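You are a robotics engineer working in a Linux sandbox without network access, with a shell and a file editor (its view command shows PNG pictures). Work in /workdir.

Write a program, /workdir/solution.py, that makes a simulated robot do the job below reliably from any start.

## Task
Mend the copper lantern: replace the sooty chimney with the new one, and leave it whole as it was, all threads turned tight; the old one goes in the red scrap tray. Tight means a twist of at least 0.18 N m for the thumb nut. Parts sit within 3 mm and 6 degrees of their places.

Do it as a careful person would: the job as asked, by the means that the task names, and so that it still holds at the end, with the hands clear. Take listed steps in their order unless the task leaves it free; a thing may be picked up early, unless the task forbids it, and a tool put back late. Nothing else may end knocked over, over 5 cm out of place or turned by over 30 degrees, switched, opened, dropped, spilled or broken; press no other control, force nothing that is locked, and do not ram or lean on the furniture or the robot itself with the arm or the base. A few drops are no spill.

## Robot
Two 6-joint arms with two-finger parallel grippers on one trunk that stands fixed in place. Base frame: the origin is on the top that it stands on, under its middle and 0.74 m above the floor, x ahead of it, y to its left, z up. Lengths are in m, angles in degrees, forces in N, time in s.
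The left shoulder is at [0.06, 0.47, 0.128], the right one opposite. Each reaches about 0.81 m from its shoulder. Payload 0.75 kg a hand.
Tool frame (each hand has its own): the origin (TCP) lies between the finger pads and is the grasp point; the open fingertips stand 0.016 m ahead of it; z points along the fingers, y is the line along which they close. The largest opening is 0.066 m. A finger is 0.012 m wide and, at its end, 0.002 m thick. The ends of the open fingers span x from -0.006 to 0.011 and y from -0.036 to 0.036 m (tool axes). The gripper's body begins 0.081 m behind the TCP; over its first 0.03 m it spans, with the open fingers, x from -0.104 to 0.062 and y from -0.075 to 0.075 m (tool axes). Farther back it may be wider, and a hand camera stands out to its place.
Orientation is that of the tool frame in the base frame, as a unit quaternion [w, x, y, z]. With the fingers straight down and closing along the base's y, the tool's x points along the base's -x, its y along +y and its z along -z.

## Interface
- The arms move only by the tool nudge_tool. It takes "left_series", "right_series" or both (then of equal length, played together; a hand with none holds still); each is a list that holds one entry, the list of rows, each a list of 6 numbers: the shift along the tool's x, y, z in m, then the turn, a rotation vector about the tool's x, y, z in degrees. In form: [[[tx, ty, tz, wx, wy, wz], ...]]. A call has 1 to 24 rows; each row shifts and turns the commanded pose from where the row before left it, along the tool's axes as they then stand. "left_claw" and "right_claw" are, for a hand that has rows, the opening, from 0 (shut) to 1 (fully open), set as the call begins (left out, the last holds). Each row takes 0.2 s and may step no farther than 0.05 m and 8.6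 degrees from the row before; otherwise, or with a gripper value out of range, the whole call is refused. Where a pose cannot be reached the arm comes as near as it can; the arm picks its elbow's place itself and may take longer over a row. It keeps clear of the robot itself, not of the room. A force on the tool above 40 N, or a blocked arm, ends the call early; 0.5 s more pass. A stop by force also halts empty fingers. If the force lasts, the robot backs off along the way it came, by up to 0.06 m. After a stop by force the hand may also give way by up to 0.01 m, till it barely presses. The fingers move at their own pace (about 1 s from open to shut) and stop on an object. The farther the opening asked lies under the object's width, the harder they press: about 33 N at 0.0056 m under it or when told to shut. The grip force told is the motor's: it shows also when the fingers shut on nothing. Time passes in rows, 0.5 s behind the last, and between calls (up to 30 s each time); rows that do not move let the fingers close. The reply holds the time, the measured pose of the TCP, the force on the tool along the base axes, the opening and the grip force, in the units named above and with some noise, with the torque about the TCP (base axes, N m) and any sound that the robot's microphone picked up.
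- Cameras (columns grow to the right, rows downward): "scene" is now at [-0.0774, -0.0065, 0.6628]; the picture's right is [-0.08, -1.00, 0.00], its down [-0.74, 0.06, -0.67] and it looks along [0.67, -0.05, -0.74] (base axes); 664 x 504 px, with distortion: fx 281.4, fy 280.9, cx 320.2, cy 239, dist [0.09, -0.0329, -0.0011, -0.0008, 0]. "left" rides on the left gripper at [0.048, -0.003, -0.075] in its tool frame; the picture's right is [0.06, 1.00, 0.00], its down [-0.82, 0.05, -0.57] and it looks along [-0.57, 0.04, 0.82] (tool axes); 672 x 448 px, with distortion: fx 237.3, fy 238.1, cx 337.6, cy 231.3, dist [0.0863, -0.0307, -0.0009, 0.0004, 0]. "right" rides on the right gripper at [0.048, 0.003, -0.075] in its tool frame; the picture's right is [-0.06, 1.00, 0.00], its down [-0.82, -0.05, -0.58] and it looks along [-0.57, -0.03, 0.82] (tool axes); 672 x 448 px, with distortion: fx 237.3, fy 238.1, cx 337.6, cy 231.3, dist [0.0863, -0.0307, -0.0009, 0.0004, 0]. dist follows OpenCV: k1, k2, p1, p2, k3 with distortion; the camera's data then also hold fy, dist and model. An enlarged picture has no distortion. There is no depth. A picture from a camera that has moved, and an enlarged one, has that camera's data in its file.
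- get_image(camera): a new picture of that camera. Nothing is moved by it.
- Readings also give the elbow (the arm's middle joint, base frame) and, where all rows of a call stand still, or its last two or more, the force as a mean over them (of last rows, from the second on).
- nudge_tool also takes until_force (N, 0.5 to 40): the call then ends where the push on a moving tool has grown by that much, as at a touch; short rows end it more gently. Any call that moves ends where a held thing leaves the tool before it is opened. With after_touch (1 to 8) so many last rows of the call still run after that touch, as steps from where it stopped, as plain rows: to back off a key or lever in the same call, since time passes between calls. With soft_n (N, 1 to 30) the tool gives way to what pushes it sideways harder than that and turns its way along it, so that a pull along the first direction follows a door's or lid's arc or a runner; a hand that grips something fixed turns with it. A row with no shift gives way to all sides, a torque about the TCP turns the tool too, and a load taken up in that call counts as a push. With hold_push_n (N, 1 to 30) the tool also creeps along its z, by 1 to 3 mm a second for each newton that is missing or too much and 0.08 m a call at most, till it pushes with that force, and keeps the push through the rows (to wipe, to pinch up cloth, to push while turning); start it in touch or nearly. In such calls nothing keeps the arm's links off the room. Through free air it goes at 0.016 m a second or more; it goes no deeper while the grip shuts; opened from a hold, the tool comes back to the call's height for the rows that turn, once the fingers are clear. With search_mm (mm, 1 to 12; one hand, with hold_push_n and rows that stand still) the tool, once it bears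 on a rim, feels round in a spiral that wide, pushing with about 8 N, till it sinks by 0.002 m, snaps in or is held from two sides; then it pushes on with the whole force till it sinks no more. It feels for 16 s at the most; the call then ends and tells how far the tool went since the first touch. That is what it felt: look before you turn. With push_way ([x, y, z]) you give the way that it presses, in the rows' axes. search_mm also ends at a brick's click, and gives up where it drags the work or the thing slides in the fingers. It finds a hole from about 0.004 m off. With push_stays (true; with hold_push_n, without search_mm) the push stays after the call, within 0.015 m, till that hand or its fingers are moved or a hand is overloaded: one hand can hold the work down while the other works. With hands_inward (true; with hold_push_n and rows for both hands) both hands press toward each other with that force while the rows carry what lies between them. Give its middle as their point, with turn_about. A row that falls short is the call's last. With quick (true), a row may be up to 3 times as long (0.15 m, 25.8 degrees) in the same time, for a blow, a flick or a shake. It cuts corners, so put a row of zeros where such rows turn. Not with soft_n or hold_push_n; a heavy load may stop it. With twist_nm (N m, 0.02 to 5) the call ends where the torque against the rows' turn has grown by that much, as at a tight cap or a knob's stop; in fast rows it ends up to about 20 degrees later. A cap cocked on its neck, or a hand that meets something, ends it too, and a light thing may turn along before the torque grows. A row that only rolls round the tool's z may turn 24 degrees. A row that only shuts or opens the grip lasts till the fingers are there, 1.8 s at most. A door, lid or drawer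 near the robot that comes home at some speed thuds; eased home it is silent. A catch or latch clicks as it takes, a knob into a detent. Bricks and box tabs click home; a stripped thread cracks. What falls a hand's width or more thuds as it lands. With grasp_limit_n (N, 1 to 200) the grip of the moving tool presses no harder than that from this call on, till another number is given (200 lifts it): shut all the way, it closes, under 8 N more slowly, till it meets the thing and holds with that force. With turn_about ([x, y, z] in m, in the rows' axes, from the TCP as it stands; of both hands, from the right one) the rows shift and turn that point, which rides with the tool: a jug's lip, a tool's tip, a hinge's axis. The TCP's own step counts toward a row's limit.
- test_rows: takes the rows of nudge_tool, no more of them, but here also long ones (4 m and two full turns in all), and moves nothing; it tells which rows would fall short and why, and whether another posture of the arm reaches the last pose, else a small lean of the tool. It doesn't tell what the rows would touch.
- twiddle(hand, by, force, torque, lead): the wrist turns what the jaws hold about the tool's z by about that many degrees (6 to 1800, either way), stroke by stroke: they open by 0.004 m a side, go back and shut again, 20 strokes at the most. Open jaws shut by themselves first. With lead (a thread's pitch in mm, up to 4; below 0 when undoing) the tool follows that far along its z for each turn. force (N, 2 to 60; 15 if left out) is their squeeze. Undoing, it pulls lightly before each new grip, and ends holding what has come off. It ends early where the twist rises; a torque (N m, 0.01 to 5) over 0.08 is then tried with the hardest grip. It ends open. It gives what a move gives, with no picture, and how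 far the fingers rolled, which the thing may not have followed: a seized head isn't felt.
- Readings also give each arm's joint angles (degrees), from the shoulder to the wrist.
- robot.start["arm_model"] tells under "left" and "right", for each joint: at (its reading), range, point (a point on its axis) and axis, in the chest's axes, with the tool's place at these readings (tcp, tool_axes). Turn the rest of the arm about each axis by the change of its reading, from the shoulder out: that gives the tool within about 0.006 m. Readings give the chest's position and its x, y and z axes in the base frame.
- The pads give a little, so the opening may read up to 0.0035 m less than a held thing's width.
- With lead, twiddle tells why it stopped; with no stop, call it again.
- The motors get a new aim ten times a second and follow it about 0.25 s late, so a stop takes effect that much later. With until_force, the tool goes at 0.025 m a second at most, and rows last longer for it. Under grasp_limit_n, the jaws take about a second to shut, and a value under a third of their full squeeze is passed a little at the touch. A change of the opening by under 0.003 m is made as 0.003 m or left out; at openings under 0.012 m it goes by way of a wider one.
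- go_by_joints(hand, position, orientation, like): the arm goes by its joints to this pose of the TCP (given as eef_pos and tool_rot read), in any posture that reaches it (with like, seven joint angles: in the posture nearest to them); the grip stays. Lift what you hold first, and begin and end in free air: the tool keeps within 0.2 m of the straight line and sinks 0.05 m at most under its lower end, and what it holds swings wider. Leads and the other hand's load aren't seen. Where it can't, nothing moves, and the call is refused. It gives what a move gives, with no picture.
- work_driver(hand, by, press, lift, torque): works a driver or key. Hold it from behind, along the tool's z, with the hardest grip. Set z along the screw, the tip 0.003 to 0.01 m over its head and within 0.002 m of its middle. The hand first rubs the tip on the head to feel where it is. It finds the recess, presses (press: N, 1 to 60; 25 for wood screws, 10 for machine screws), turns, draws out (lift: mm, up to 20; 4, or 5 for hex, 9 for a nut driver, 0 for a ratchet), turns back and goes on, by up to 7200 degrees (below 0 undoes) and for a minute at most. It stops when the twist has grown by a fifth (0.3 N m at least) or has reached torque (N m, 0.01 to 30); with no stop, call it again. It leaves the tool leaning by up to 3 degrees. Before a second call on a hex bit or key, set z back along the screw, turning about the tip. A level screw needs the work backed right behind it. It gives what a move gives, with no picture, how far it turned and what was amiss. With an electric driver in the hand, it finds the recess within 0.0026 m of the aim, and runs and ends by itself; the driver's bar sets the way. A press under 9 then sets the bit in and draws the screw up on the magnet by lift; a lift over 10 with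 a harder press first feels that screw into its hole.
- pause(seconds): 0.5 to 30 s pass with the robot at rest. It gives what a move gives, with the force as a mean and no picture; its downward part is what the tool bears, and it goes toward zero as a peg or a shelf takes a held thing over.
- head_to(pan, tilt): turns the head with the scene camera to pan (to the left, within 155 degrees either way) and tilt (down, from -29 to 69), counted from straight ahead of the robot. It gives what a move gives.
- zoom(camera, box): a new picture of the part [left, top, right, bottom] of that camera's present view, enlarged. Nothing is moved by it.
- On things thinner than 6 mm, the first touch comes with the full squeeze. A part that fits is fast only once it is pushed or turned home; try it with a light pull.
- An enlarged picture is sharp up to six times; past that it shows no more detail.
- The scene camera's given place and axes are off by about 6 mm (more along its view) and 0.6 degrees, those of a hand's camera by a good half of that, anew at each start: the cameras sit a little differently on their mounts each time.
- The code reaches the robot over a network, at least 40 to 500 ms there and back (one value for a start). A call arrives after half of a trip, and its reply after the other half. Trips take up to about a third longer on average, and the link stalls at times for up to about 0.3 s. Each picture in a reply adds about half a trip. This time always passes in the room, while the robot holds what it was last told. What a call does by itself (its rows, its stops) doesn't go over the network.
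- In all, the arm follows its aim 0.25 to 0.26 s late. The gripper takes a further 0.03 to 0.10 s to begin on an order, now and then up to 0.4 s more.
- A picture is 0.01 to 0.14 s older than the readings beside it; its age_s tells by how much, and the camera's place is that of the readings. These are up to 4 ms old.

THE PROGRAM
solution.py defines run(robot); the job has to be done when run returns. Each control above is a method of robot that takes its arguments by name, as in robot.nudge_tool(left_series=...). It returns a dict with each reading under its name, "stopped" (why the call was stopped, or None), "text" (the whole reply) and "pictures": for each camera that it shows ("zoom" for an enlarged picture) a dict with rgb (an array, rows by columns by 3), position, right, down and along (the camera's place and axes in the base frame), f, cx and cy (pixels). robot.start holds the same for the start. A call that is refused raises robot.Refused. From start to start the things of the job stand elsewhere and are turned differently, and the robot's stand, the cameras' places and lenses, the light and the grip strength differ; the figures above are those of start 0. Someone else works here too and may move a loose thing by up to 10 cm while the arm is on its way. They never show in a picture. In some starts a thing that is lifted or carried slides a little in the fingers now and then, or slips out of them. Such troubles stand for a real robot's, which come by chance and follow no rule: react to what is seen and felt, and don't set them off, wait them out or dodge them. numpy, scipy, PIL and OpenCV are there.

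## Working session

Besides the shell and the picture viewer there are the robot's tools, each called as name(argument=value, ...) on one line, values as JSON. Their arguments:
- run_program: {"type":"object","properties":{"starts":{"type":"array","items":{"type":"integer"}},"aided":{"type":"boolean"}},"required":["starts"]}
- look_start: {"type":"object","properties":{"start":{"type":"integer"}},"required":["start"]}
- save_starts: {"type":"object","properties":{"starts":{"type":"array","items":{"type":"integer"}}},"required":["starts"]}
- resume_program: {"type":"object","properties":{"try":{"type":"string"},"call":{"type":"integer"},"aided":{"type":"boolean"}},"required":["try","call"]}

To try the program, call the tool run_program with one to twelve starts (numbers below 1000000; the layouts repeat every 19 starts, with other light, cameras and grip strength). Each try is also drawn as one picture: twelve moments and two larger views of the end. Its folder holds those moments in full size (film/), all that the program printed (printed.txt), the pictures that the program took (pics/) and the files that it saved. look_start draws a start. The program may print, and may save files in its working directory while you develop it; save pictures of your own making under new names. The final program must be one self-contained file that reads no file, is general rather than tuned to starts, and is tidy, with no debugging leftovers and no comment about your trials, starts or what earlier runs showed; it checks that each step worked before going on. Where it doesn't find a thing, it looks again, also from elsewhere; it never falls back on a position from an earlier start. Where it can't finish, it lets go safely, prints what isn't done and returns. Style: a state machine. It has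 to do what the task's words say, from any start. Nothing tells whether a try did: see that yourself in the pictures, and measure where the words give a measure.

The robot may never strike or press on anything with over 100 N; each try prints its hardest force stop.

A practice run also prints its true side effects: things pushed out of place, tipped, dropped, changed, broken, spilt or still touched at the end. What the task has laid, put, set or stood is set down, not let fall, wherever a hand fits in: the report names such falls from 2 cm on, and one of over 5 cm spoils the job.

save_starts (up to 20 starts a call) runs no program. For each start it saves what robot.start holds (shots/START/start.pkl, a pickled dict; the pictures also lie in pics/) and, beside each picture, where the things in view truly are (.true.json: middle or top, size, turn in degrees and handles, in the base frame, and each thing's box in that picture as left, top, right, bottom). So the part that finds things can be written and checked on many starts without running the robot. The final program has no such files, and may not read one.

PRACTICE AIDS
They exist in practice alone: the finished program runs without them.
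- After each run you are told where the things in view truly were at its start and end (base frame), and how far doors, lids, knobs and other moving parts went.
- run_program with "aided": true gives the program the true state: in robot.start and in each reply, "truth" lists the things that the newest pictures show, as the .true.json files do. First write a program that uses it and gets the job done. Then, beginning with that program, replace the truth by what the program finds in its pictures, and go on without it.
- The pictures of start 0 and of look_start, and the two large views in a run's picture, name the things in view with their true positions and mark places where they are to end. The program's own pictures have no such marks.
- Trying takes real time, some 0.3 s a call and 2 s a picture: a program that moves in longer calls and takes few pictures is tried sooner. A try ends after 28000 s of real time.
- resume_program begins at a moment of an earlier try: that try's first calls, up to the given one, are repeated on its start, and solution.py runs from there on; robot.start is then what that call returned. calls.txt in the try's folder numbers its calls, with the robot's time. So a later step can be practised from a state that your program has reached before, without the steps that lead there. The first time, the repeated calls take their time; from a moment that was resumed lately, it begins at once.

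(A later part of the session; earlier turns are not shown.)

run_program(starts=[0], aided=true)

```text
start 0: the program crashed; ended at 7 s after 9 calls; force stops 0; side effects: none; picture: runs/002_start0/film.png
truly, at the start (base frame, m): new chimney middle [0.379, 0.052, 0.046], turned -1.0 degrees; ribbed amber globe middle [0.29, -0.035, 0.093], turned 45.0 degrees; copper cowl middle [0.29, -0.035, 0.152], turned 45.0 degrees; brass yoke middle [0.29, -0.035, 0.189], turned 45.0 degrees; thumb nut middle [0.255, -0.071, 0.184], turned 45.0 degrees; thumb nut middle [0.325, 0.0, 0.184], turned 45.0 degrees; sooty chimney middle [0.29, -0.035, 0.084], turned 45.0 degrees; scrap top [0.417, 0.212, 0.014], turned 143.0 degrees; lantern foot middle [0.29, -0.035, 0.1], turned 45.0 degrees; red scrap tray middle [0.417, 0.212, 0.023], turned 143.0 degrees; grey work board middle [0.318, -0.064, 0.005], turned 45.0 degrees; lantern leaflet middle [0.328, 0.397, 0.133], turned 43.0 degrees
truly, at the end (base frame, m): new chimney middle [0.379, 0.052, 0.046], turned -1.0 degrees; ribbed amber globe middle [0.29, -0.035, 0.093], turned 45.0 degrees; copper cowl middle [0.29, -0.035, 0.152], turned 45.0 degrees; brass yoke middle [0.29, -0.035, 0.189], turned 45.0 degrees; thumb nut middle [0.255, -0.071, 0.184], turned 45.0 degrees; thumb nut middle [0.325, 0.0, 0.184], turned 45.0 degrees; sooty chimney middle [0.29, -0.035, 0.084], turned 45.0 degrees; scrap top [0.417, 0.212, 0.014], turned 143.0 degrees; lantern foot middle [0.29, -0.035, 0.1], turned 45.0 degrees; grey work board middle [0.318, -0.064, 0.005], turned 45.0 degrees; red scrap tray middle [0.417, 0.212, 0.023], turned 143.0 degrees; lantern leaflet middle [0.328, 0.397,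 0.133], turned 43.0 degrees
joints allow a turn about the tool's z of", 'chest position', 'chest axes', 'head pan, tilt', 'truth', 'pictures']) dict_keys([])
time: 5.7
left_eef_pos: [0.1014, 0.2463, 0.3966]
left_tool_rot: [-0.005, 0.496, 0.869, 0.005]
left_contact_force: [0.8, -3.6, 3.6]
left_mean force: [1.05, -3.56, 3.87]
left_wrist_torque: [-0.07, -0.02, 0.04]
left_grip_width: 0.066
left_gripper_force: 0.1
left_joint angles: [79.4, -15.2, 0.0, 72.2, 0.1, 123.9, 20.0]
left_elbow: [0.0559, 0.4911, 0.433]
right_eef_pos: [0.3586, -0.1092, 0.1507]
right_tool_rot: [-0.087, 0.89, -0.375, -0.242]
right_contact_force: [-5.5, -4.2, -0.2]
right_mean force: [-5.53, -4.29, -0.9]
right_wrist_torque: [-0.08, 0.04, 0.0]
right_grip_width: 0.066
right_gripper_force: 0.2
right_joint angles: [38.3, 24.4, 0.0, 75.7, 29.5, 85.7, -99.8]
right_elbow: [0.1999, -0.36, 0.377]
right joints allow a turn about the tool's z of: [270.0, -70.0]
chest position: [0.0001, 0.0, 0.1282]
chest axes: [[1.0, 0.0, 0.0], [0.0, 1.0, 0.0], [0.0, 0.0, 1.0]]
head pan, tilt: [-4.5, 47.8]
time: 7.1
left_eef_pos: [0.1013, 0.2464, 0.3965]
left_tool_rot: [-0.006, 0.496, 0.869, 0.005]
left_contact_force: [1.4, -3.8, 4.0]
left_wrist_torque: [-0.05, -0.02, 0.06]
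left_grip_width: 0.066
left_gripper_force: 0.2
left_joint angles: [79.4, -15.2, 0.0, 72.2, 0.1, 123.9, 20.0]
left_elbow: [0.0559, 0.4911, 0.433]
right_eef_pos: [0.3856, -0.1334, 0.219]
right_tool_rot: [-0.09, 0.893, -0.369, -0.243]
right_contact_force: [-7.0, -5.0, -3.5]
right_wrist_torque: [0.03, -0.09, 0.05]
right_grip_width: 0.066
right_gripper_force: 0.1
right_joint angles: [34.0, 25.1, 0.0, 61.5, 29.5, 99.5, -97.8]
right_elbow: [0.21, -0.3688, 0.374]
right joints allow a turn about the tool's z of: [270.0, -70.0]
chest position: [0.0001, 0.0, 0.1282]
chest axes: [[1.0, 0.0, 0.0], [0.0, 1.0, 0.0], [0.0, 0.0, 1.0]]
head pan, tilt: [-4.5, 47.8]
Traceback (most recent call last):
  File "solution.py", line 18, in run
    r=robot.go_by_joints(hand='right',position=[0.45,-0.15,0.32],orientation=R2q(ori(135,30))); print(r['text'])
Refused: it found no way there; nothing moved
```

```bash
cd /workdir; ls -R runs/002_start0; cat runs/002_start0/calls.txt; head -c 5000 runs/002_start0/printed.txt
```

```text
runs/002_start0:
calls.txt
film
film.png
pics
printed.txt
solution.py

runs/002_start0/film:
00_0s.png
01_0s.png
02_0s.png
03_6s.png
04_6s.png
05_6s.png
06_6s.png
07_6s.png
08_6s.png
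09_7s.png
10_7s.png
11_7s.png

runs/002_start0/pics:
000_left.json
000_left.png
000_right.json
000_right.png
000_scene.json
000_scene.png
001_zoom.json
001_zoom.png
004_right.json
004_right.png
005_zoom.json
005_zoom.png
1 0.1 s zoom
2 1.5 s go_by_joints
3 3.5 s go_by_joints
4 3.6 s get_image
5 3.7 s zoom
6 4.7 s nudge_tool
7 5.7 s nudge_tool
8 7.1 s nudge_tool
/workdir/runs/002_start0 ['.link', 'solution.py', 'printed.txt', 'pics'] 3.13.15 (main, Aug  5 2026, 12:25:43) [GCC 15.3.0] ['Refused', 'start']
5.07 times; it has an f, cx and cy of its own
{'position': array([-0.0774, -0.0065,  0.6628]), 'right': array([-0.0787, -0.9969,  0.    ]), 'down': array([-0.7383,  0.0583, -0.6719]), 'along': array([ 0.6698, -0.0529, -0.7406]), 'f': 1428.0, 'cx': 307.6, 'cy': 20.4, 'age_s': 0.109} (504, 664, 3) dict_keys(['stopped', 'text', '5.07 times; it has an f, cx and cy of its own', 'truth', 'pictures'])
time: 1.5
left_eef_pos: [0.1018, 0.2451, 0.3968]
left_tool_rot: [-0.004, 0.495, 0.869, 0.005]
left_contact_force: [0.6, -3.6, 4.9]
left_wrist_torque: [-0.05, 0.01, 0.06]
left_grip_width: 0.066
left_gripper_force: 0.1
left_joint angles: [79.4, -15.0, 0.0, 72.0, 0.1, 123.8, 20.1]
left_elbow: [0.056, 0.4902, 0.433]
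right_eef_pos: [0.3002, -0.4713, 0.324]
right_tool_rot: [-0.008, -0.001, 1.0, 0.0]
right_contact_force: [1.4, -0.7, 0.4]
right_wrist_torque: [0.05, 0.05, 0.02]
right_grip_width: 0.066
right_gripper_force: 0.1
right_joint angles: [-0.3, -19.1, 0.0, 91.1, 0.0, 108.9, -0.4]
right_elbow: [0.0178, -0.47, 0.4311]
chest position: [0.0001, 0.0, 0.1282]
chest axes: [[1.0, 0.0, 0.0], [0.0, 1.0, 0.0], [0.0, 0.0, 1.0]]
head pan, tilt: [-4.5, 47.8] dict_keys(['stopped', 'text', 'time', 'left_eef_pos', 'left_tool_rot', 'left_contact_force', 'left_wrist_torque', 'left_grip_width', 'left_gripper_force', 'left_joint angles', 'left_elbow', 'right_eef_pos', 'right_tool_rot', 'right_contact_force', 'right_wrist_torque', 'right_grip_width', 'right_gripper_force', 'right_joint angles', 'right_elbow', 'chest position', 'chest axes', 'head pan, tilt', 'truth', 'pictures'])
time: 3.5
left_eef_pos: [0.1015, 0.2461, 0.3967]
left_tool_rot: [-0.005, 0.496, 0.869, 0.005]
left_contact_force: [0.5, -4.3, 4.5]
left_wrist_torque: [-0.1, -0.06, 0.07]
left_grip_width: 0.066
left_gripper_force: 0.1
left_joint angles: [79.4, -15.2, 0.0, 72.1, 0.1, 123.9, 20.0]
left_elbow: [0.0559, 0.4911, 0.433]
right_eef_pos: [0.3581, -0.1097, 0.1508]
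right_tool_rot: [-0.086, 0.89, -0.376, -0.243]
right_contact_force: [-6.5, -4.2, -0.7]
right_wrist_torque: [-0.1, 0.04, -0.02]
right_grip_width: 0.066
right_gripper_force: 0.1
right_joint angles: [38.3, 24.3, 0.0, 75.8, 29.5, 85.8, -99.7]
right_elbow: [0.1999, -0.36, 0.377]
chest position: [0.0001, 0.0, 0.1282]
chest axes: [[1.0, 0.0, 0.0], [0.0, 1.0, 0.0], [0.0, 0.0, 1.0]]
head pan, tilt: [-4.5, 47.8]
taken dict_keys(['stopped', 'text', 'taken', 'truth', 'pictures'])
time: 4.7
left_eef_pos: [0.1014, 0.2462, 0.3967]
left_tool_rot: [-0.005, 0.496, 0.869, 0.005]
left_contact_force: [0.9, -2.8, 4.4]
left_mean force: [0.94, -3.82, 3.98]
left_wrist_torque: [-0.08, -0.01, 0.01]
left_grip_width: 0.066
left_gripper_force: 0.0
left_joint angles: [79.4, -15.2, 0.0, 72.2, 0.1, 123.9, 20.0]
left_elbow: [0.0559, 0.4911, 0.433]
right_eef_pos: [0.3584, -0.1093, 0.1506]
right_tool_rot: [-0.087, 0.89, -0.375, -0.242]
right_contact_force: [-5.5, -4.0, -0.5]
right_mean force: [-5.24, -4.66, -1.38]
right_wrist_torque: [-0.13, 0.04, -0.01]
right_grip_width: 0.066
right_gripper_force: 0.0
right_joint angles: [38.3, 24.4, 0.0, 75.7, 29.5, 85.7, -99.8]
right_elbow: [0.1999, -0.36, 0.377]
right joints allow a turn about the tool's z of: [270.0, -70.0]
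chest position: [0.0001, 0.0, 0.1282]
chest axes: [[1.0, 0.0, 0.0], [0.0, 1.0, 0.0], [0.0, 0.0, 1.0]]
head pan, tilt: [-4.5, 47.8] dict_keys(['stopped', 'text', 'time', 'left_eef_pos', 'left_tool_rot', 'left_contact_force', 'left_mean force', 'left_wrist_torque', 'left_grip_width', 'left_gripper_force', 'left_joint angles', 'left_elbow', 'right_eef_pos', 'right_tool_rot', 'right_contact_force', 'right_mean force', 'right_wrist_torque', 'right_grip_width', 'right_gripper_force', 'right_joint angles', 'right_elbow', "right joints allow a turn about the tool's z of", 'chest position', 'chest axes', 'head pan, tilt', 'truth', 'pictures']) dict_keys([])
time: 5.7
left_eef_pos: [0.1014, 0.2463, 0.3966]
left_tool_rot: [-0.005, 0.496, 0.869, 0.005]
left_contact_force: [0.8, -3.6, 3.6]
left_mean force: [1.05, -3.56, 3.87]
left_wrist_torque: [-0.07, -0.02, 0.04]
left_grip_width: 0.066
left_gripper_force: 0.1
left_joint angles: [79.4, -15.2, 0.0, 72.2, 0.1, 123.9, 20.0]
left_elbow: [0.0559, 0.4911, 0.433]
right_eef_pos: [0.3586, -0.1092, 0.1507]
right_tool_rot: [-0.087, 0.89, -0.375, -0.242]
right_contact_force: [-5.5, -4.2, -0.2]
right_mean force: [-5.53, -4.29, -0.9]
right_wrist_torque: [-0.08, 0.04, 0.0]
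right_grip_width: 0.066
right_gripper_force: 0.2
right_joint angles: [38.3, 24.4, 0.0, 75.7, 29.5, 85.7, -99.8]
right_elbow: [0.1999, -0.36, 0.377]
right joints allow a turn about the tool's z of: [270.0, -70.0]
chest position: [0.0001, 0.0, 0.1282]
chest axes: [[1.0, 0.0, 0.0], [0.0, 1.0, 0.0], [0.0, 0.0, 1.0]]
head pan, tilt: [-4.5, 47.8]
time: 7.1
left_eef_pos: [0.1013, 0.2464, 0.3965]
left_tool_rot: [-0.006, 0.496, 0.869, 0.005]
left_contact_force: [1.4,
```

View /workdir/runs/002_start0/film.png

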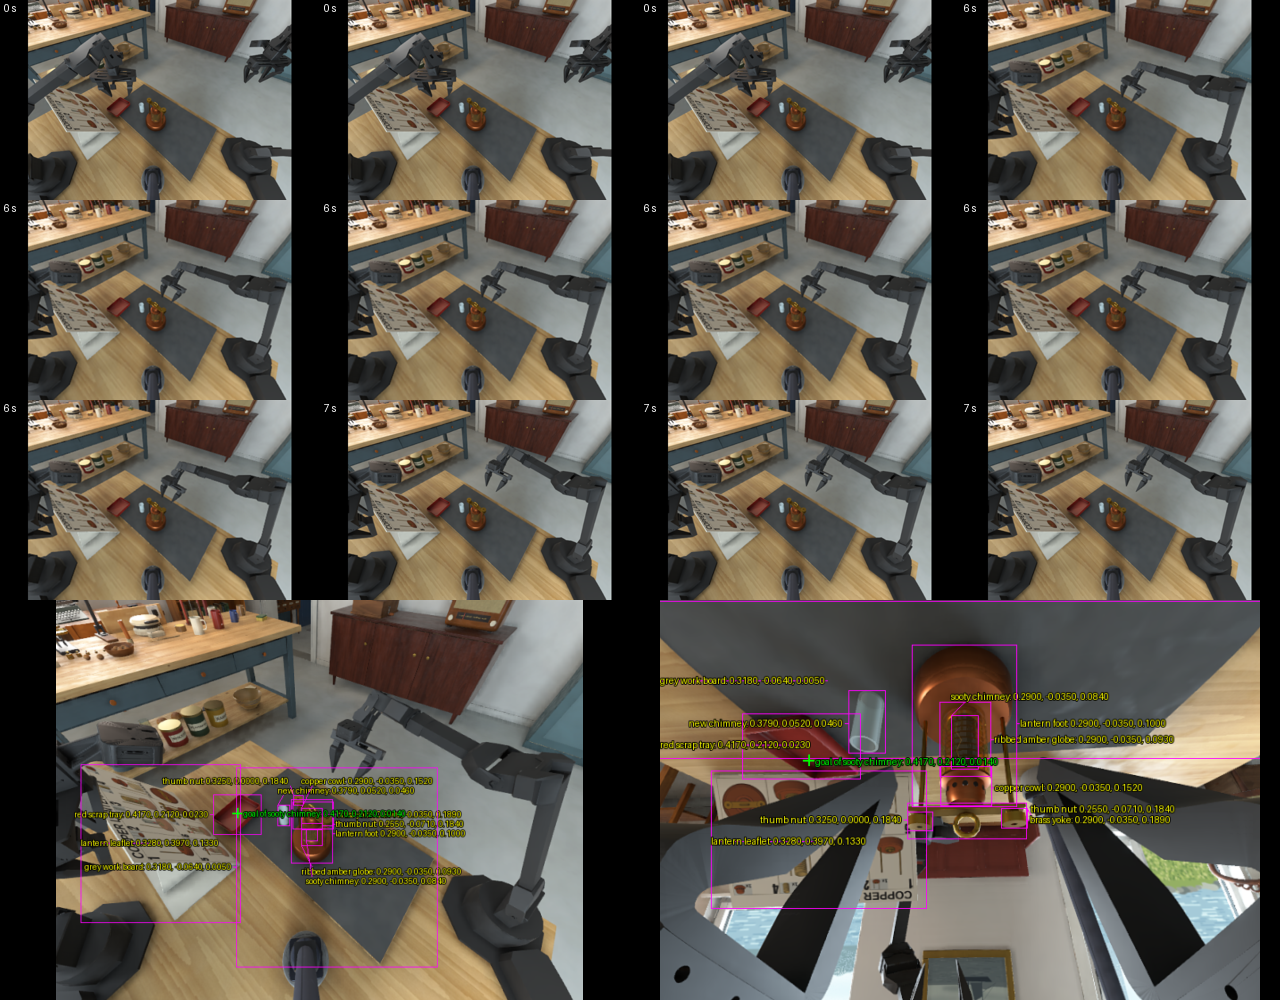

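```bash
cd /workdir; python3 -c "
from PIL import Image
a=Image.open('runs/002_start0/pics/001_zoom.png');b=Image.open('runs/002_start0/pics/004_right.png').rotate(180);c=Image.open('runs/002_start0/pics/005_zoom.png').rotate(180)
print(a.size,b.size,c.size)
W=Image.new('RGB',(1344,952));W.paste(a,(0,0));W.paste(b,(0,504));W.paste(c,(672,504));W.paste(Image.open('shots/0/pics/000_left.png').rotate(180),(672,0));W.save('v/a.png')"; cat runs/002_start0/pics/005_zoom.json
```

```text
(664, 504) (672, 448) (672, 448)
{"position": [0.4121, -0.1669, 0.1915], "right": [-0.7456, -0.6638, 0.0574], "down": [-0.2451, 0.3534, 0.9028], "along": [-0.6196, 0.6591, -0.4262], "f": 390.5, "cx": 332.3, "cy": 210.2, "age_s": 0.118}
```

View /workdir/v/a.png

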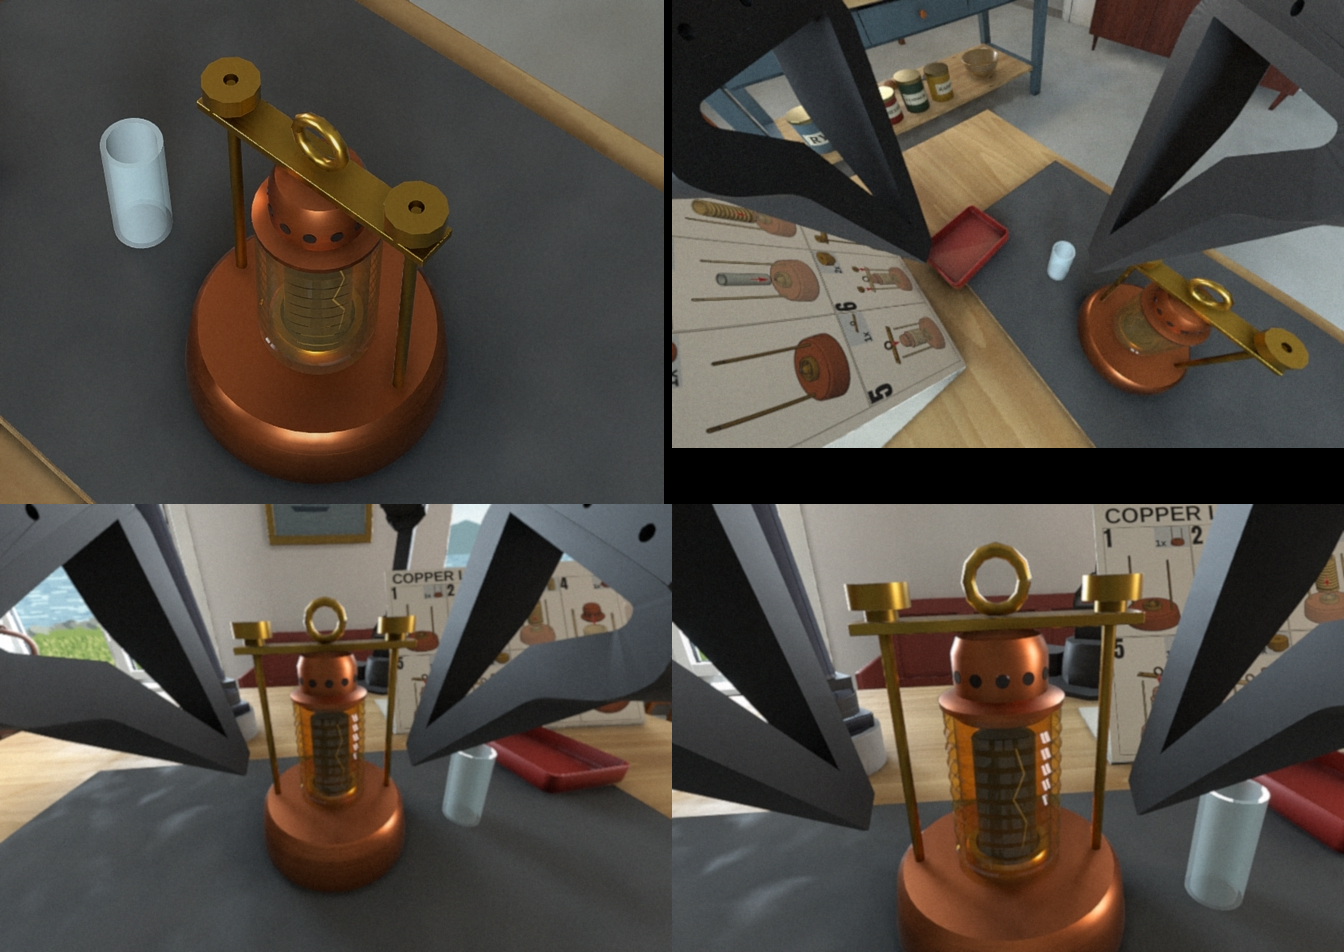

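```bash
cd /workdir; mkdir -p dev; cat > dev/kin.py <<'E'
import numpy as np
from scipy.spatial.transform import Rotation as Ro
def q2R(q): return Ro.from_quat([q[1],q[2],q[3],q[0]]).as_matrix()
def R2q(R):
    q=Ro.from_matrix(R).as_quat(); return [float(q[3]),float(q[0]),float(q[1]),float(q[2])]
def rot(v): return Ro.from_rotvec(v).as_matrix()
def rotvec(R): return Ro.from_matrix(R).as_rotvec()
def Rz(a): return rot([0,0,np.radians(a)])
DOWN=np.diag([-1.,1,-1])
def ori(yaw,pitch=0): return Rz(yaw)@rot([0,-np.radians(pitch),0])@DOWN
J=[0,1,3,4,5,6]
class Kin:
    def __init__(s,start,hand):
        m=start['arm_model'][hand]; c=np.array(start['chest position'])
        s.at=np.radians(m['at'])[J]; s.rng=np.radians(m['range'])[J]
        s.pt=np.array(m['point'])[J]+c; s.ax=np.array(m['axis'])[J]; s.ax/=np.linalg.norm(s.ax,axis=1)[:,None]
        s.tcp=np.array(m['tcp'])+c; s.R=Ro.from_matrix(np.array(m['tool_axes']).T).as_matrix()
    def fk(s,q):
        R=np.eye(3); t=np.zeros(3); P=[];A=[]
        for i in range(6):
            P.append(R@s.pt[i]+t); A.append(R@s.ax[i])
            Ri=rot(s.ax[i]*(q[i]-s.at[i])); t=t+R@(s.pt[i]-Ri@s.pt[i]); R=R@Ri
        return R@s.tcp+t,R@s.R,np.array(P),np.array(A)
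    def jac(s,q):
        p,R,P,A=s.fk(q); return np.vstack([np.cross(A,p-P).T,A.T])
    def ik(s,p,R,q0):
        q=np.array(q0,float)
        for i in range(80):
            pp,RR,P,A=s.fk(q); e=np.r_[p-pp,0.2*rotvec(R@RR.T)]
            if np.linalg.norm(e)<1e-6: break
            Jm=np.vstack([np.cross(A,pp-P).T,0.2*A.T])
            d=np.linalg.solve(Jm.T@Jm+1e-5*np.eye(6),Jm.T@e); d*=min(1,0.3/np.abs(d).max())
            q=np.clip(q+d,s.rng[:,0],s.rng[:,1])
        return q,np.linalg.norm(e)
class Arm:
    def __init__(s,robot,hand):
        s.r=robot; s.h=hand; s.last=robot.start; s.p,s.R=s.pose(); s.claw=None
    def pose(s): return np.array(s.last[s.h+'_eef_pos']),q2R(s.last[s.h+'_tool_rot'])
    def q(s): return np.radians(s.last[s.h+'_joint angles'])[J]
    def show(s,tag=''):
        p,R=s.pose(); l=s.last
        print(tag,s.h,'t',l['time'],'pos',np.round(p*1000,1),'err',np.round((p-s.p)*1000,1),np.round(np.degrees(rotvec(R@s.R.T)),1),'F',l[s.h+'_contact_force'],'T',l[s.h+'_wrist_torque'],'w',l[s.h+'_grip_width'],l[s.h+'_gripper_force'],'q',np.round(np.degrees(s.q()),1),l['stopped'] or '')
    def move(s,p,R=None,step=0.03,turn=8.0,claw=None,hold=0,**kw):
        p=np.array(p,float); R=s.R if R is None else R
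        w=rotvec(s.R.T@R); n=max(1,int(np.ceil(max(np.linalg.norm(p-s.p)/step,np.degrees(np.linalg.norm(w))/turn))))
        rows=[]; Rc=s.R
        for i in range(n):
            rows.append([float(x) for x in np.r_[Rc.T@(p-s.p)/n,np.degrees(w)/n]]); Rc=Rc@rot(w/n)
        rows+=[[0.]*6]*hold
        if claw is not None: kw[s.h+'_claw']=claw
        for i in range(0,len(rows),24):
            s.last=s.r.nudge_tool(**{s.h+'_series':[rows[i:i+24]]},**kw)
        s.p,s.R=p,R
        return s.last
    def joints(s,p,R,**kw):
        s.last=s.r.go_by_joints(hand=s.h,position=[float(x) for x in p],orientation=R2q(R),**kw); s.p,s.R=np.array(p,float),R
E
cat > t.py <<'E'
import sys; sys.path.insert(0,'dev')
from kin import *
import pickle
d=pickle.load(open('shots/0/start.pkl','rb'))
K=Kin(d,'right')
print(np.linalg.norm(np.diff(K.pt,axis=0),axis=1),np.linalg.norm(K.tcp-K.pt[4]))
p,R,_,_=K.fk(np.radians([38.3,24.4,75.7,29.5,85.7,-99.8])); print(p,R2q(R))
for pitch in [0,10,20,30,45,60]:
  out=[]
  for z in [0.02,0.06,0.12,0.16,0.19,0.21,0.23,0.26,0.3]:
    ok=[]
    q=K.at
    for r in np.arange(0.2,0.8,0.005):
        q,e=K.ik(np.array([0.06+r,-0.47,z]),ori(0,pitch),q)
        if e<1e-4: ok.append(r)
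    out.append((z,round(float(max(ok)),3)))
  print(pitch,out)
E
python3 t.py
cat > solution.py <<'E'
import sys; sys.path.insert(0,'/workdir/dev')
from kin import *
def run(robot):
    L=Arm(robot,'left'); A=Arm(robot,'right')
    L.joints([0.1,0.25,0.40],ori(-60))
    A.joints([0.36,-0.105,0.16],ori(135,30)); A.show()
    A.move(A.p,hold=3); A.show()
    r=robot.get_image(camera='right'); print(r['truth'])
    for b in ([372,280,484,355],[220,285,332,360],[290,230,402,305],[290,120,402,195],[290,290,402,365],[150,120,262,210]):
        robot.zoom(camera='right',box=b)
    A.move([0.36,-0.105,0.28]); A.show()
    A.move([0.40,0.0,0.30],ori(90,45)); A.show()
    A.move([0.36,0.17,0.26],ori(90,55)); A.show()
    r=robot.get_image(camera='right'); 
    r=robot.zoom(camera='right',box=[130,60,540,330])
E
```

```text
[0.048      0.30588339 0.1999907  0.09999535 0.1047138 ] 0.19972405964229745
[ 0.35857015 -0.10912398  0.15099452] [-0.08717789185568912, 0.8903079816617582, -0.37549173775564443, -0.24239980989722418]
0 [(0.02, 0.595), (0.06, 0.59), (0.12, 0.575), (0.16, 0.56), (0.19, 0.545), (0.21, 0.535), (0.23, 0.525), (0.26, 0.505), (0.3, 0.475)]
10 [(0.02, 0.63), (0.06, 0.625), (0.12, 0.61), (0.16, 0.595), (0.19, 0.58), (0.21, 0.57), (0.23, 0.56), (0.26, 0.54), (0.3, 0.515)]
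20 [(0.02, 0.665), (0.06, 0.66), (0.12, 0.645), (0.16, 0.63), (0.19, 0.62), (0.21, 0.61), (0.23, 0.6), (0.26, 0.58), (0.3, 0.555)]
30 [(0.02, 0.7), (0.06, 0.695), (0.12, 0.68), (0.16, 0.67), (0.19, 0.655), (0.21, 0.645), (0.23, 0.64), (0.26, 0.62), (0.3, 0.595)]
45 [(0.02, 0.74), (0.06, 0.74), (0.12, 0.73), (0.16, 0.72), (0.19, 0.71), (0.21, 0.7), (0.23, 0.695), (0.26, 0.68), (0.3, 0.66)]
60 [(0.02, 0.77), (0.06, 0.77), (0.12, 0.77), (0.16, 0.76), (0.19, 0.755), (0.21, 0.75), (0.23, 0.74), (0.26, 0.73), (0.3, 0.71)]
```

run_program(starts=[0], aided=true)

```text
start 0: the program ran to its end; ended at 11 s after 15 calls; force stops 0; side effects: none; picture: runs/003_start0/film.png
truly, at the start (base frame, m): new chimney middle [0.379, 0.052, 0.046], turned -1.0 degrees; ribbed amber globe middle [0.29, -0.035, 0.093], turned 45.0 degrees; copper cowl middle [0.29, -0.035, 0.152], turned 45.0 degrees; brass yoke middle [0.29, -0.035, 0.189], turned 45.0 degrees; thumb nut middle [0.255, -0.071, 0.184], turned 45.0 degrees; thumb nut middle [0.325, 0.0, 0.184], turned 45.0 degrees; sooty chimney middle [0.29, -0.035, 0.084], turned 45.0 degrees; scrap top [0.417, 0.212, 0.014], turned 143.0 degrees; lantern foot middle [0.29, -0.035, 0.1], turned 45.0 degrees; red scrap tray middle [0.417, 0.212, 0.023], turned 143.0 degrees; grey work board middle [0.318, -0.064, 0.005], turned 45.0 degrees; lantern leaflet middle [0.328, 0.397, 0.133], turned 43.0 degrees
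truly, at the end (base frame, m): new chimney middle [0.379, 0.052, 0.046], turned -1.0 degrees; ribbed amber globe middle [0.29, -0.035, 0.093], turned 45.0 degrees; copper cowl middle [0.29, -0.035, 0.152], turned 45.0 degrees; brass yoke middle [0.29, -0.035, 0.189], turned 45.0 degrees; thumb nut middle [0.255, -0.071, 0.184], turned 45.0 degrees; thumb nut middle [0.325, 0.0, 0.184], turned 45.0 degrees; sooty chimney middle [0.29, -0.035, 0.084], turned 45.0 degrees; scrap top [0.417, 0.212, 0.014], turned 143.0 degrees; red scrap tray middle [0.417, 0.212, 0.023], turned 143.0 degrees; lantern foot middle [0.29, -0.035, 0.1], turned 45.0 degrees; lantern leaflet middle [0.328, 0.397, 0.133], turned 43.0 degrees; grey work board middle [0.318, -0.064, 0.005], turned 45.0 degrees
9.9  150.6] err [-1.2 -4.9 -9.4] [-1.4  1.  -0.6] F [-6.2, -4.0, -0.5] T [-0.1, 0.03, -0.03] w 0.066 0.1 q [ 38.3  24.3  75.8  29.4  85.6 -99.6] 
 right t 4.8 pos [ 358.9 -109.5  150.5] err [-1.1 -4.5 -9.5] [-1.3  1.  -0.5] F [-5.9, -5.4, -1.3] T [-0.06, -0.02, -0.06] w 0.066 0.2 q [ 38.3  24.4  75.7  29.5  85.6 -99.7] 
[{'name': 'new chimney', 'centre': [0.379, 0.052, 0.046], 'size': [0.032, 0.03, 0.072], 'yaw': -1.0, 'tilt': 0, 'foot_top_z': [0.01, 0.082]}, {'name': 'ribbed amber globe', 'centre': [0.29, -0.035, 0.093], 'size': [0.058, 0.058, 0.09], 'yaw': 45.0, 'tilt': 0, 'foot_top_z': [0.048, 0.138]}, {'name': 'copper cowl', 'centre': [0.29, -0.035, 0.152], 'size': [0.059, 0.059, 0.04], 'yaw': 45.0, 'tilt': 0, 'foot_top_z': [0.132, 0.172]}, {'name': 'brass yoke', 'centre': [0.29, -0.035, 0.189], 'size': [0.124, 0.02, 0.035], 'yaw': 45.0, 'tilt': 0, 'foot_top_z': [0.172, 0.207]}, {'name': 'thumb nut', 'centre': [0.255, -0.071, 0.184], 'size': [0.026, 0.026, 0.015], 'yaw': 45.0, 'tilt':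 0, 'foot_top_z': [0.177, 0.192]}, {'name': 'thumb nut', 'centre': [0.325, 0.0, 0.184], 'size': [0.026, 0.026, 0.015], 'yaw': 45.0, 'tilt': 0, 'foot_top_z': [0.177, 0.192]}, {'name': 'sooty chimney', 'centre': [0.29, -0.035, 0.084], 'size': [0.032, 0.03, 0.072], 'yaw': 45.0, 'tilt': 0, 'foot_top_z': [0.048, 0.12]}, {'name': 'scrap', 'top': [0.417, 0.212, 0.014], 'size': [0.124, 0.094], 'yaw': 143.0}, {'name': 'lantern foot', 'centre': [0.29, -0.035, 0.1], 'size': [0.132, 0.132, 0.179], 'yaw': 45.0, 'tilt': 0, 'foot_top_z': [0.01, 0.189]}, {'name': 'grey work board', 'centre': [0.318, -0.064, 0.005], 'size': [0.62, 0.33, 0.01], 'yaw': 45.0, 'tilt': 0, 'foot_top_z': [0.0, 0.01]}, {'name': 'red scrap tray', 'centre': [0.417, 0.212, 0.023], 'size': [0.13, 0.1, 0.025], 'yaw': 143.0, 'tilt': 0, 'foot_top_z': [0.01, 0.035]}, {'name': 'lantern leaflet', 'centre': [0.328, 0.397, 0.133], 'size': [0.42, 0.193, 0.265], 'yaw': 43.0, 'tilt': 0, 'foot_top_z': [0.0, 0.265]}]
 right t 7.2 pos [ 361.2 -107.1  269.8] err [  1.2  -2.1 -10.2] [-1.   0.8 -0.1] F [-7.7, -6.3, -4.1] T [-0.02, -0.1, 0.03] w 0.066 0.1 q [ 38.3  26.   50.2  30.8 106.3 -88.2] 
 right t 8.9 pos [403.1   0.9 283.8] err [  3.1   0.9 -16.2] [-1.7  0.9  0.3] F [5.3, 5.0, 3.1] T [-0.03, 0.02, 0.14] w 0.066 0.0 q [ 43.9  26.5  52.1  32.1  71.9 -48.1] 
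 right t 10.8 pos [366.  149.3 249.3] err [  6.  -20.7 -10.7] [-2.7  0.7 -0.2] F [-2.4, -3.4, -1.0] T [0.11, -0.05, 0.03] w 0.066 0.0 q [ 56.4  53.2  14.9  28.6  67.7 -33.3]
```

```bash
cd /workdir; cat > mont.py <<'E'
import sys
from PIL import Image, ImageDraw
import os
# usage: mont.py cols scale flip files...
cols=int(sys.argv[1]); sc=float(sys.argv[2]); flip=int(sys.argv[3]); F=sys.argv[4:]
I=[Image.open(f).convert('RGB') for f in F]
I=[i.rotate(180) if flip and i.size==(672,448) else i for i in I]
I=[i.resize((int(i.width*sc),int(i.height*sc)),Image.LANCZOS) for i in I]
w=max(i.width for i in I); h=max(i.height for i in I)
W=Image.new('RGB',(w*cols,h*((len(I)+cols-1)//cols)))
for k,i in enumerate(I):
    ImageDraw.Draw(i).text((3,3),os.path.basename(F[k])[:-4],fill=(255,255,0)); W.paste(i,(w*(k%cols),h*(k//cols)))
W.save('/workdir/v/a.png')
E
ls runs/003_start0/pics; python3 mont.py 2 1 1 runs/003_start0/pics/00[5-9]_zoom.png runs/003_start0/pics/015_zoom.png
```

```text
000_left.json
000_left.png
000_right.json
000_right.png
000_scene.json
000_scene.png
004_right.json
004_right.png
005_zoom.json
005_zoom.png
006_zoom.json
006_zoom.png
008_zoom.json
008_zoom.png
009_zoom.json
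009_zoom.png
010_zoom.json
010_zoom.png
011_zoom.json
011_zoom.png
016_right.json
016_right.png
017_zoom.json
017_zoom.pngTraceback (most recent call last):
  File "/workdir/mont.py", line 6, in <module>
    I=[Image.open(f).convert('RGB') for f in F]
       ~~~~~~~~~~^^^
    fp = builtins.open(filename, "rb")
FileNotFoundError: [Errno 2] No such file or directory: 'runs/003_start0/pics/015_zoom.png'
```

View /workdir/v/a.png

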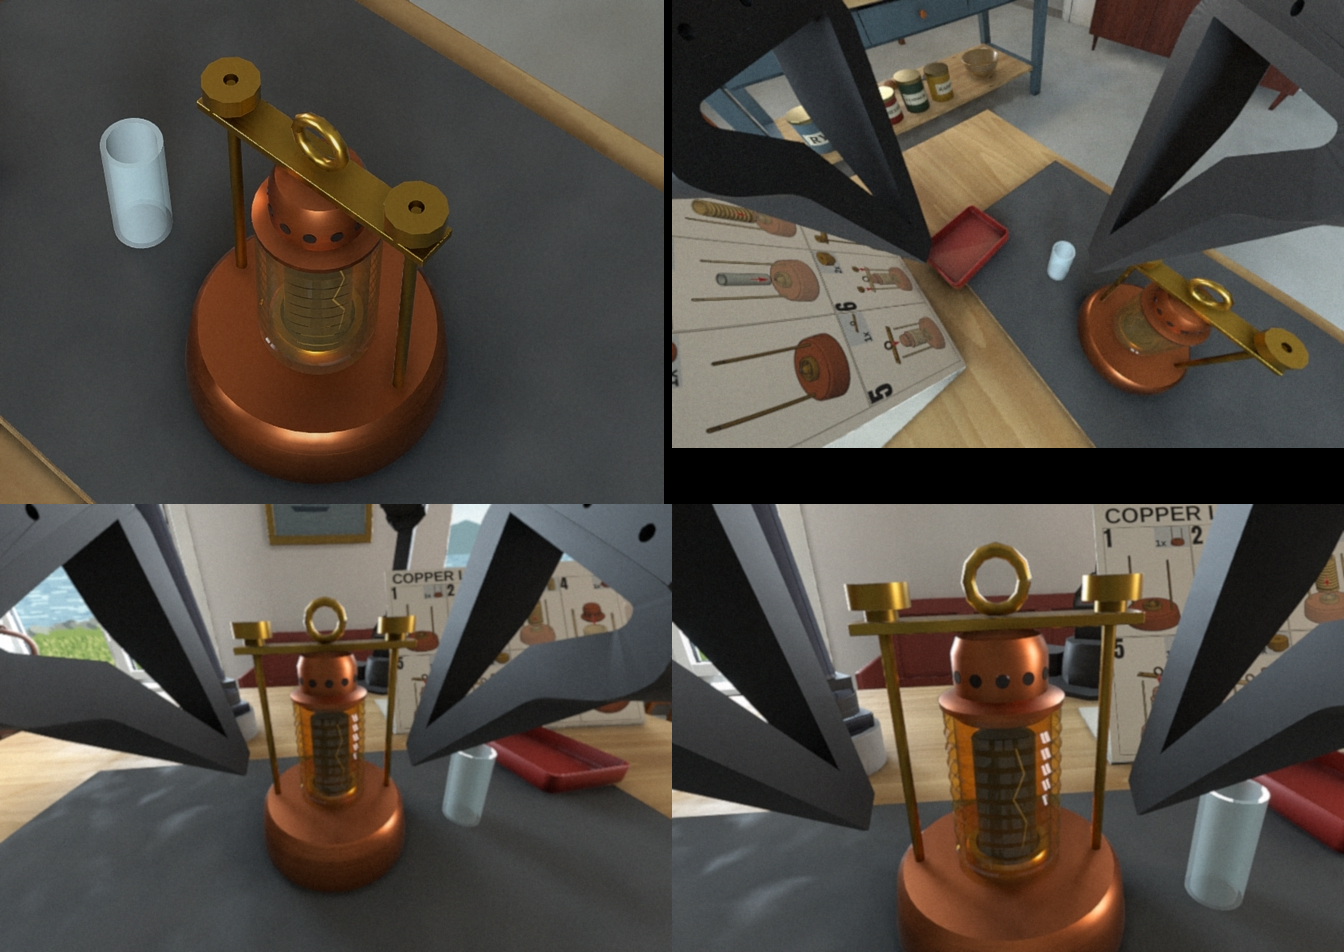

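```bash
cd /workdir; python3 mont.py 2 1 1 runs/003_start0/pics/{005,006,008,009,010,017}_zoom.png
```

```text
(no output)
```

View /workdir/v/a.png

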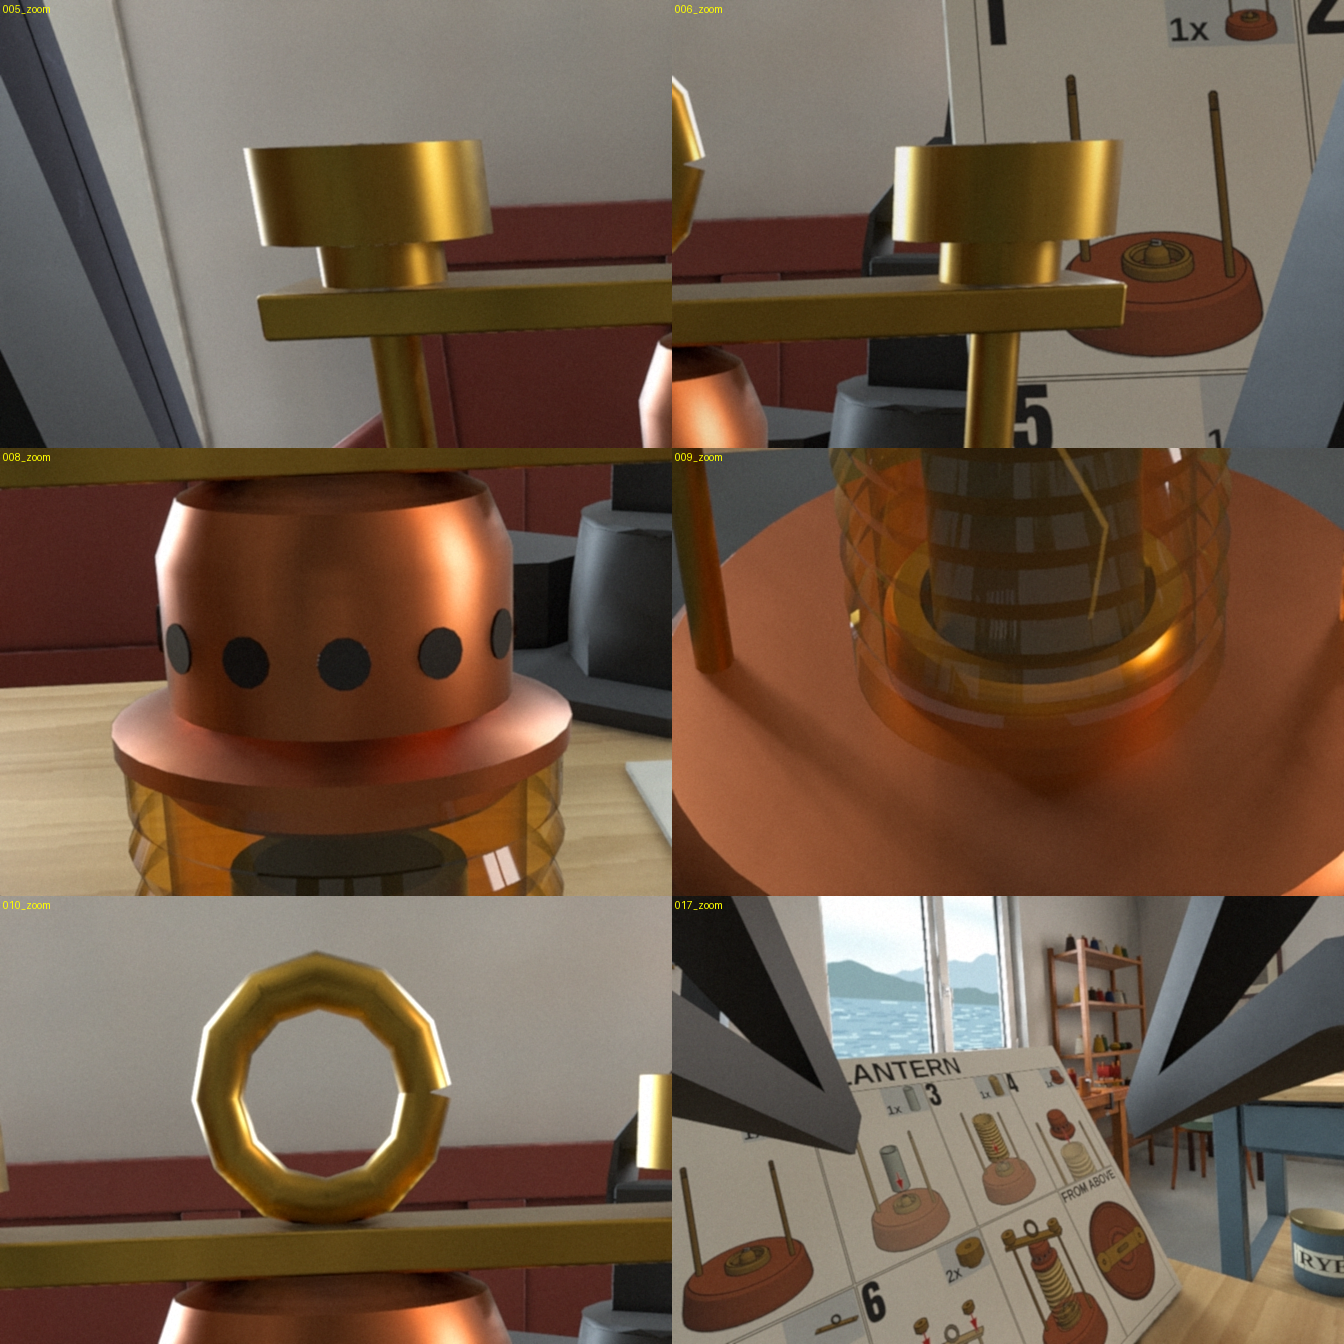

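```bash
cd /workdir; df -h . | tail -1; cat > dev/rec.py <<'E'
import pickle, glob, os, numpy as np
class Rec:
    """Dev proxy: logs each call and reply (pictures by their order in pics/)."""
    def __init__(s,robot):
        s._r=robot; s.start=robot.start; s.Refused=robot.Refused; s._f=open('log.pkl','wb'); s.n=0; s.npic=0
        s._log('start',{},robot.start)
    def _log(s,name,kw,r):
        d=dict(r); d['pictures']={c:{k:v for k,v in p.items() if k!='rgb'} for c,p in r.get('pictures',{}).items()}
        pickle.dump((name,kw,d),s._f); s._f.flush()
    def __getattr__(s,name):
        def f(**kw):
            s.n+=1
            r=getattr(s._r,name)(**kw); s._log(name,kw,r); return r
        return f
def load(run):
    from PIL import Image
    L=[]; f=open(run+'/log.pkl','rb')
    while True:
        try: L.append(pickle.load(f))
        except EOFError: break
    files=sorted((p for p in glob.glob(run+'/pics/*.png') if not os.path.basename(p).startswith('000')),key=lambda p:int(os.path.basename(p).split('_')[0]))
    pics=[]; last=L[0][2]
    for name,kw,d in L[1:]:
        if 'time' in d: last=d
        for c,p in d['pictures'].items():
            p=dict(p); p['cam']=kw['camera']; p['read']=last; p['truth']=d.get('truth'); pics.append(p)
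    files=files[len(files)-len(pics):]
    for p,fn in zip(pics,files): p['file']=fn; p['rgb']=np.array(Image.open(fn).convert('RGB'))
    return L,pics
E
cat > solution.py <<'E'
import sys; sys.path.insert(0,'/workdir/dev')
from kin import *
from rec import Rec
def run(robot):
    robot=Rec(robot)
    L=Arm(robot,'left'); A=Arm(robot,'right'); K=Kin(robot.start,'right')
    L.joints([0.1,0.25,0.40],ori(-60))
    robot.zoom(camera='scene',box=[265,243,383,333])
    robot.zoom(camera='right',box=[210,130,480,310])
    for c in (0.6,0.3,0):
        A.move(A.p,claw=c,hold=3); robot.get_image(camera='right')
    robot.zoom(camera='right',box=[280,150,400,230])
    A.move(A.p,claw=1,hold=3)
    for p,yaw,pitch in [((0.255,-0.071,0.25),45,0),((0.255,-0.071,0.25),90,0),((0.255,-0.071,0.25),135,0),((0.255,-0.071,0.25),200,0),((0.255,-0.071,0.25),0,0),((0.255,-0.071,0.25),-45,0),
                        ((0.29,-0.035,0.26),-45,0),((0.29,-0.035,0.26),45,0),((0.29,-0.035,0.26),135,0),((0.29,-0.035,0.26),60,20),((0.24,-0.13,0.26),60,0),((0.26,-0.15,0.18),75,10),((0.3,-0.15,0.10),95,20)]:
        A.move(p,ori(yaw,pitch),hold=2)
        robot.get_image(camera='right')
        robot.zoom(camera='right',box=[130,0,550,280])
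    A.move((0.3,-0.2,0.22),ori(60,0),hold=2); A.show()
    A.move((0.36,-0.12,0.22),ori(60,0),hold=2); A.show()
    q,e=K.ik(A.p,A.R,A.q())
    np.set_printoptions(suppress=True,linewidth=200)
    for dq in [0.3]*7+[-0.3]*10+[0,0,0]+[0.3]*6:
        q=q+np.radians(dq); p,R,_,_=K.fk(q); A.move(p,R)
        qm,_=K.ik(*A.pose(),A.q())
        print(A.last['time'],dq,np.round(np.degrees(qm),2),np.round(np.degrees(qm-q),2),A.last['right_contact_force'])
E
```

```text
/dev/vda        252G  1.4G   80G   2% /
```

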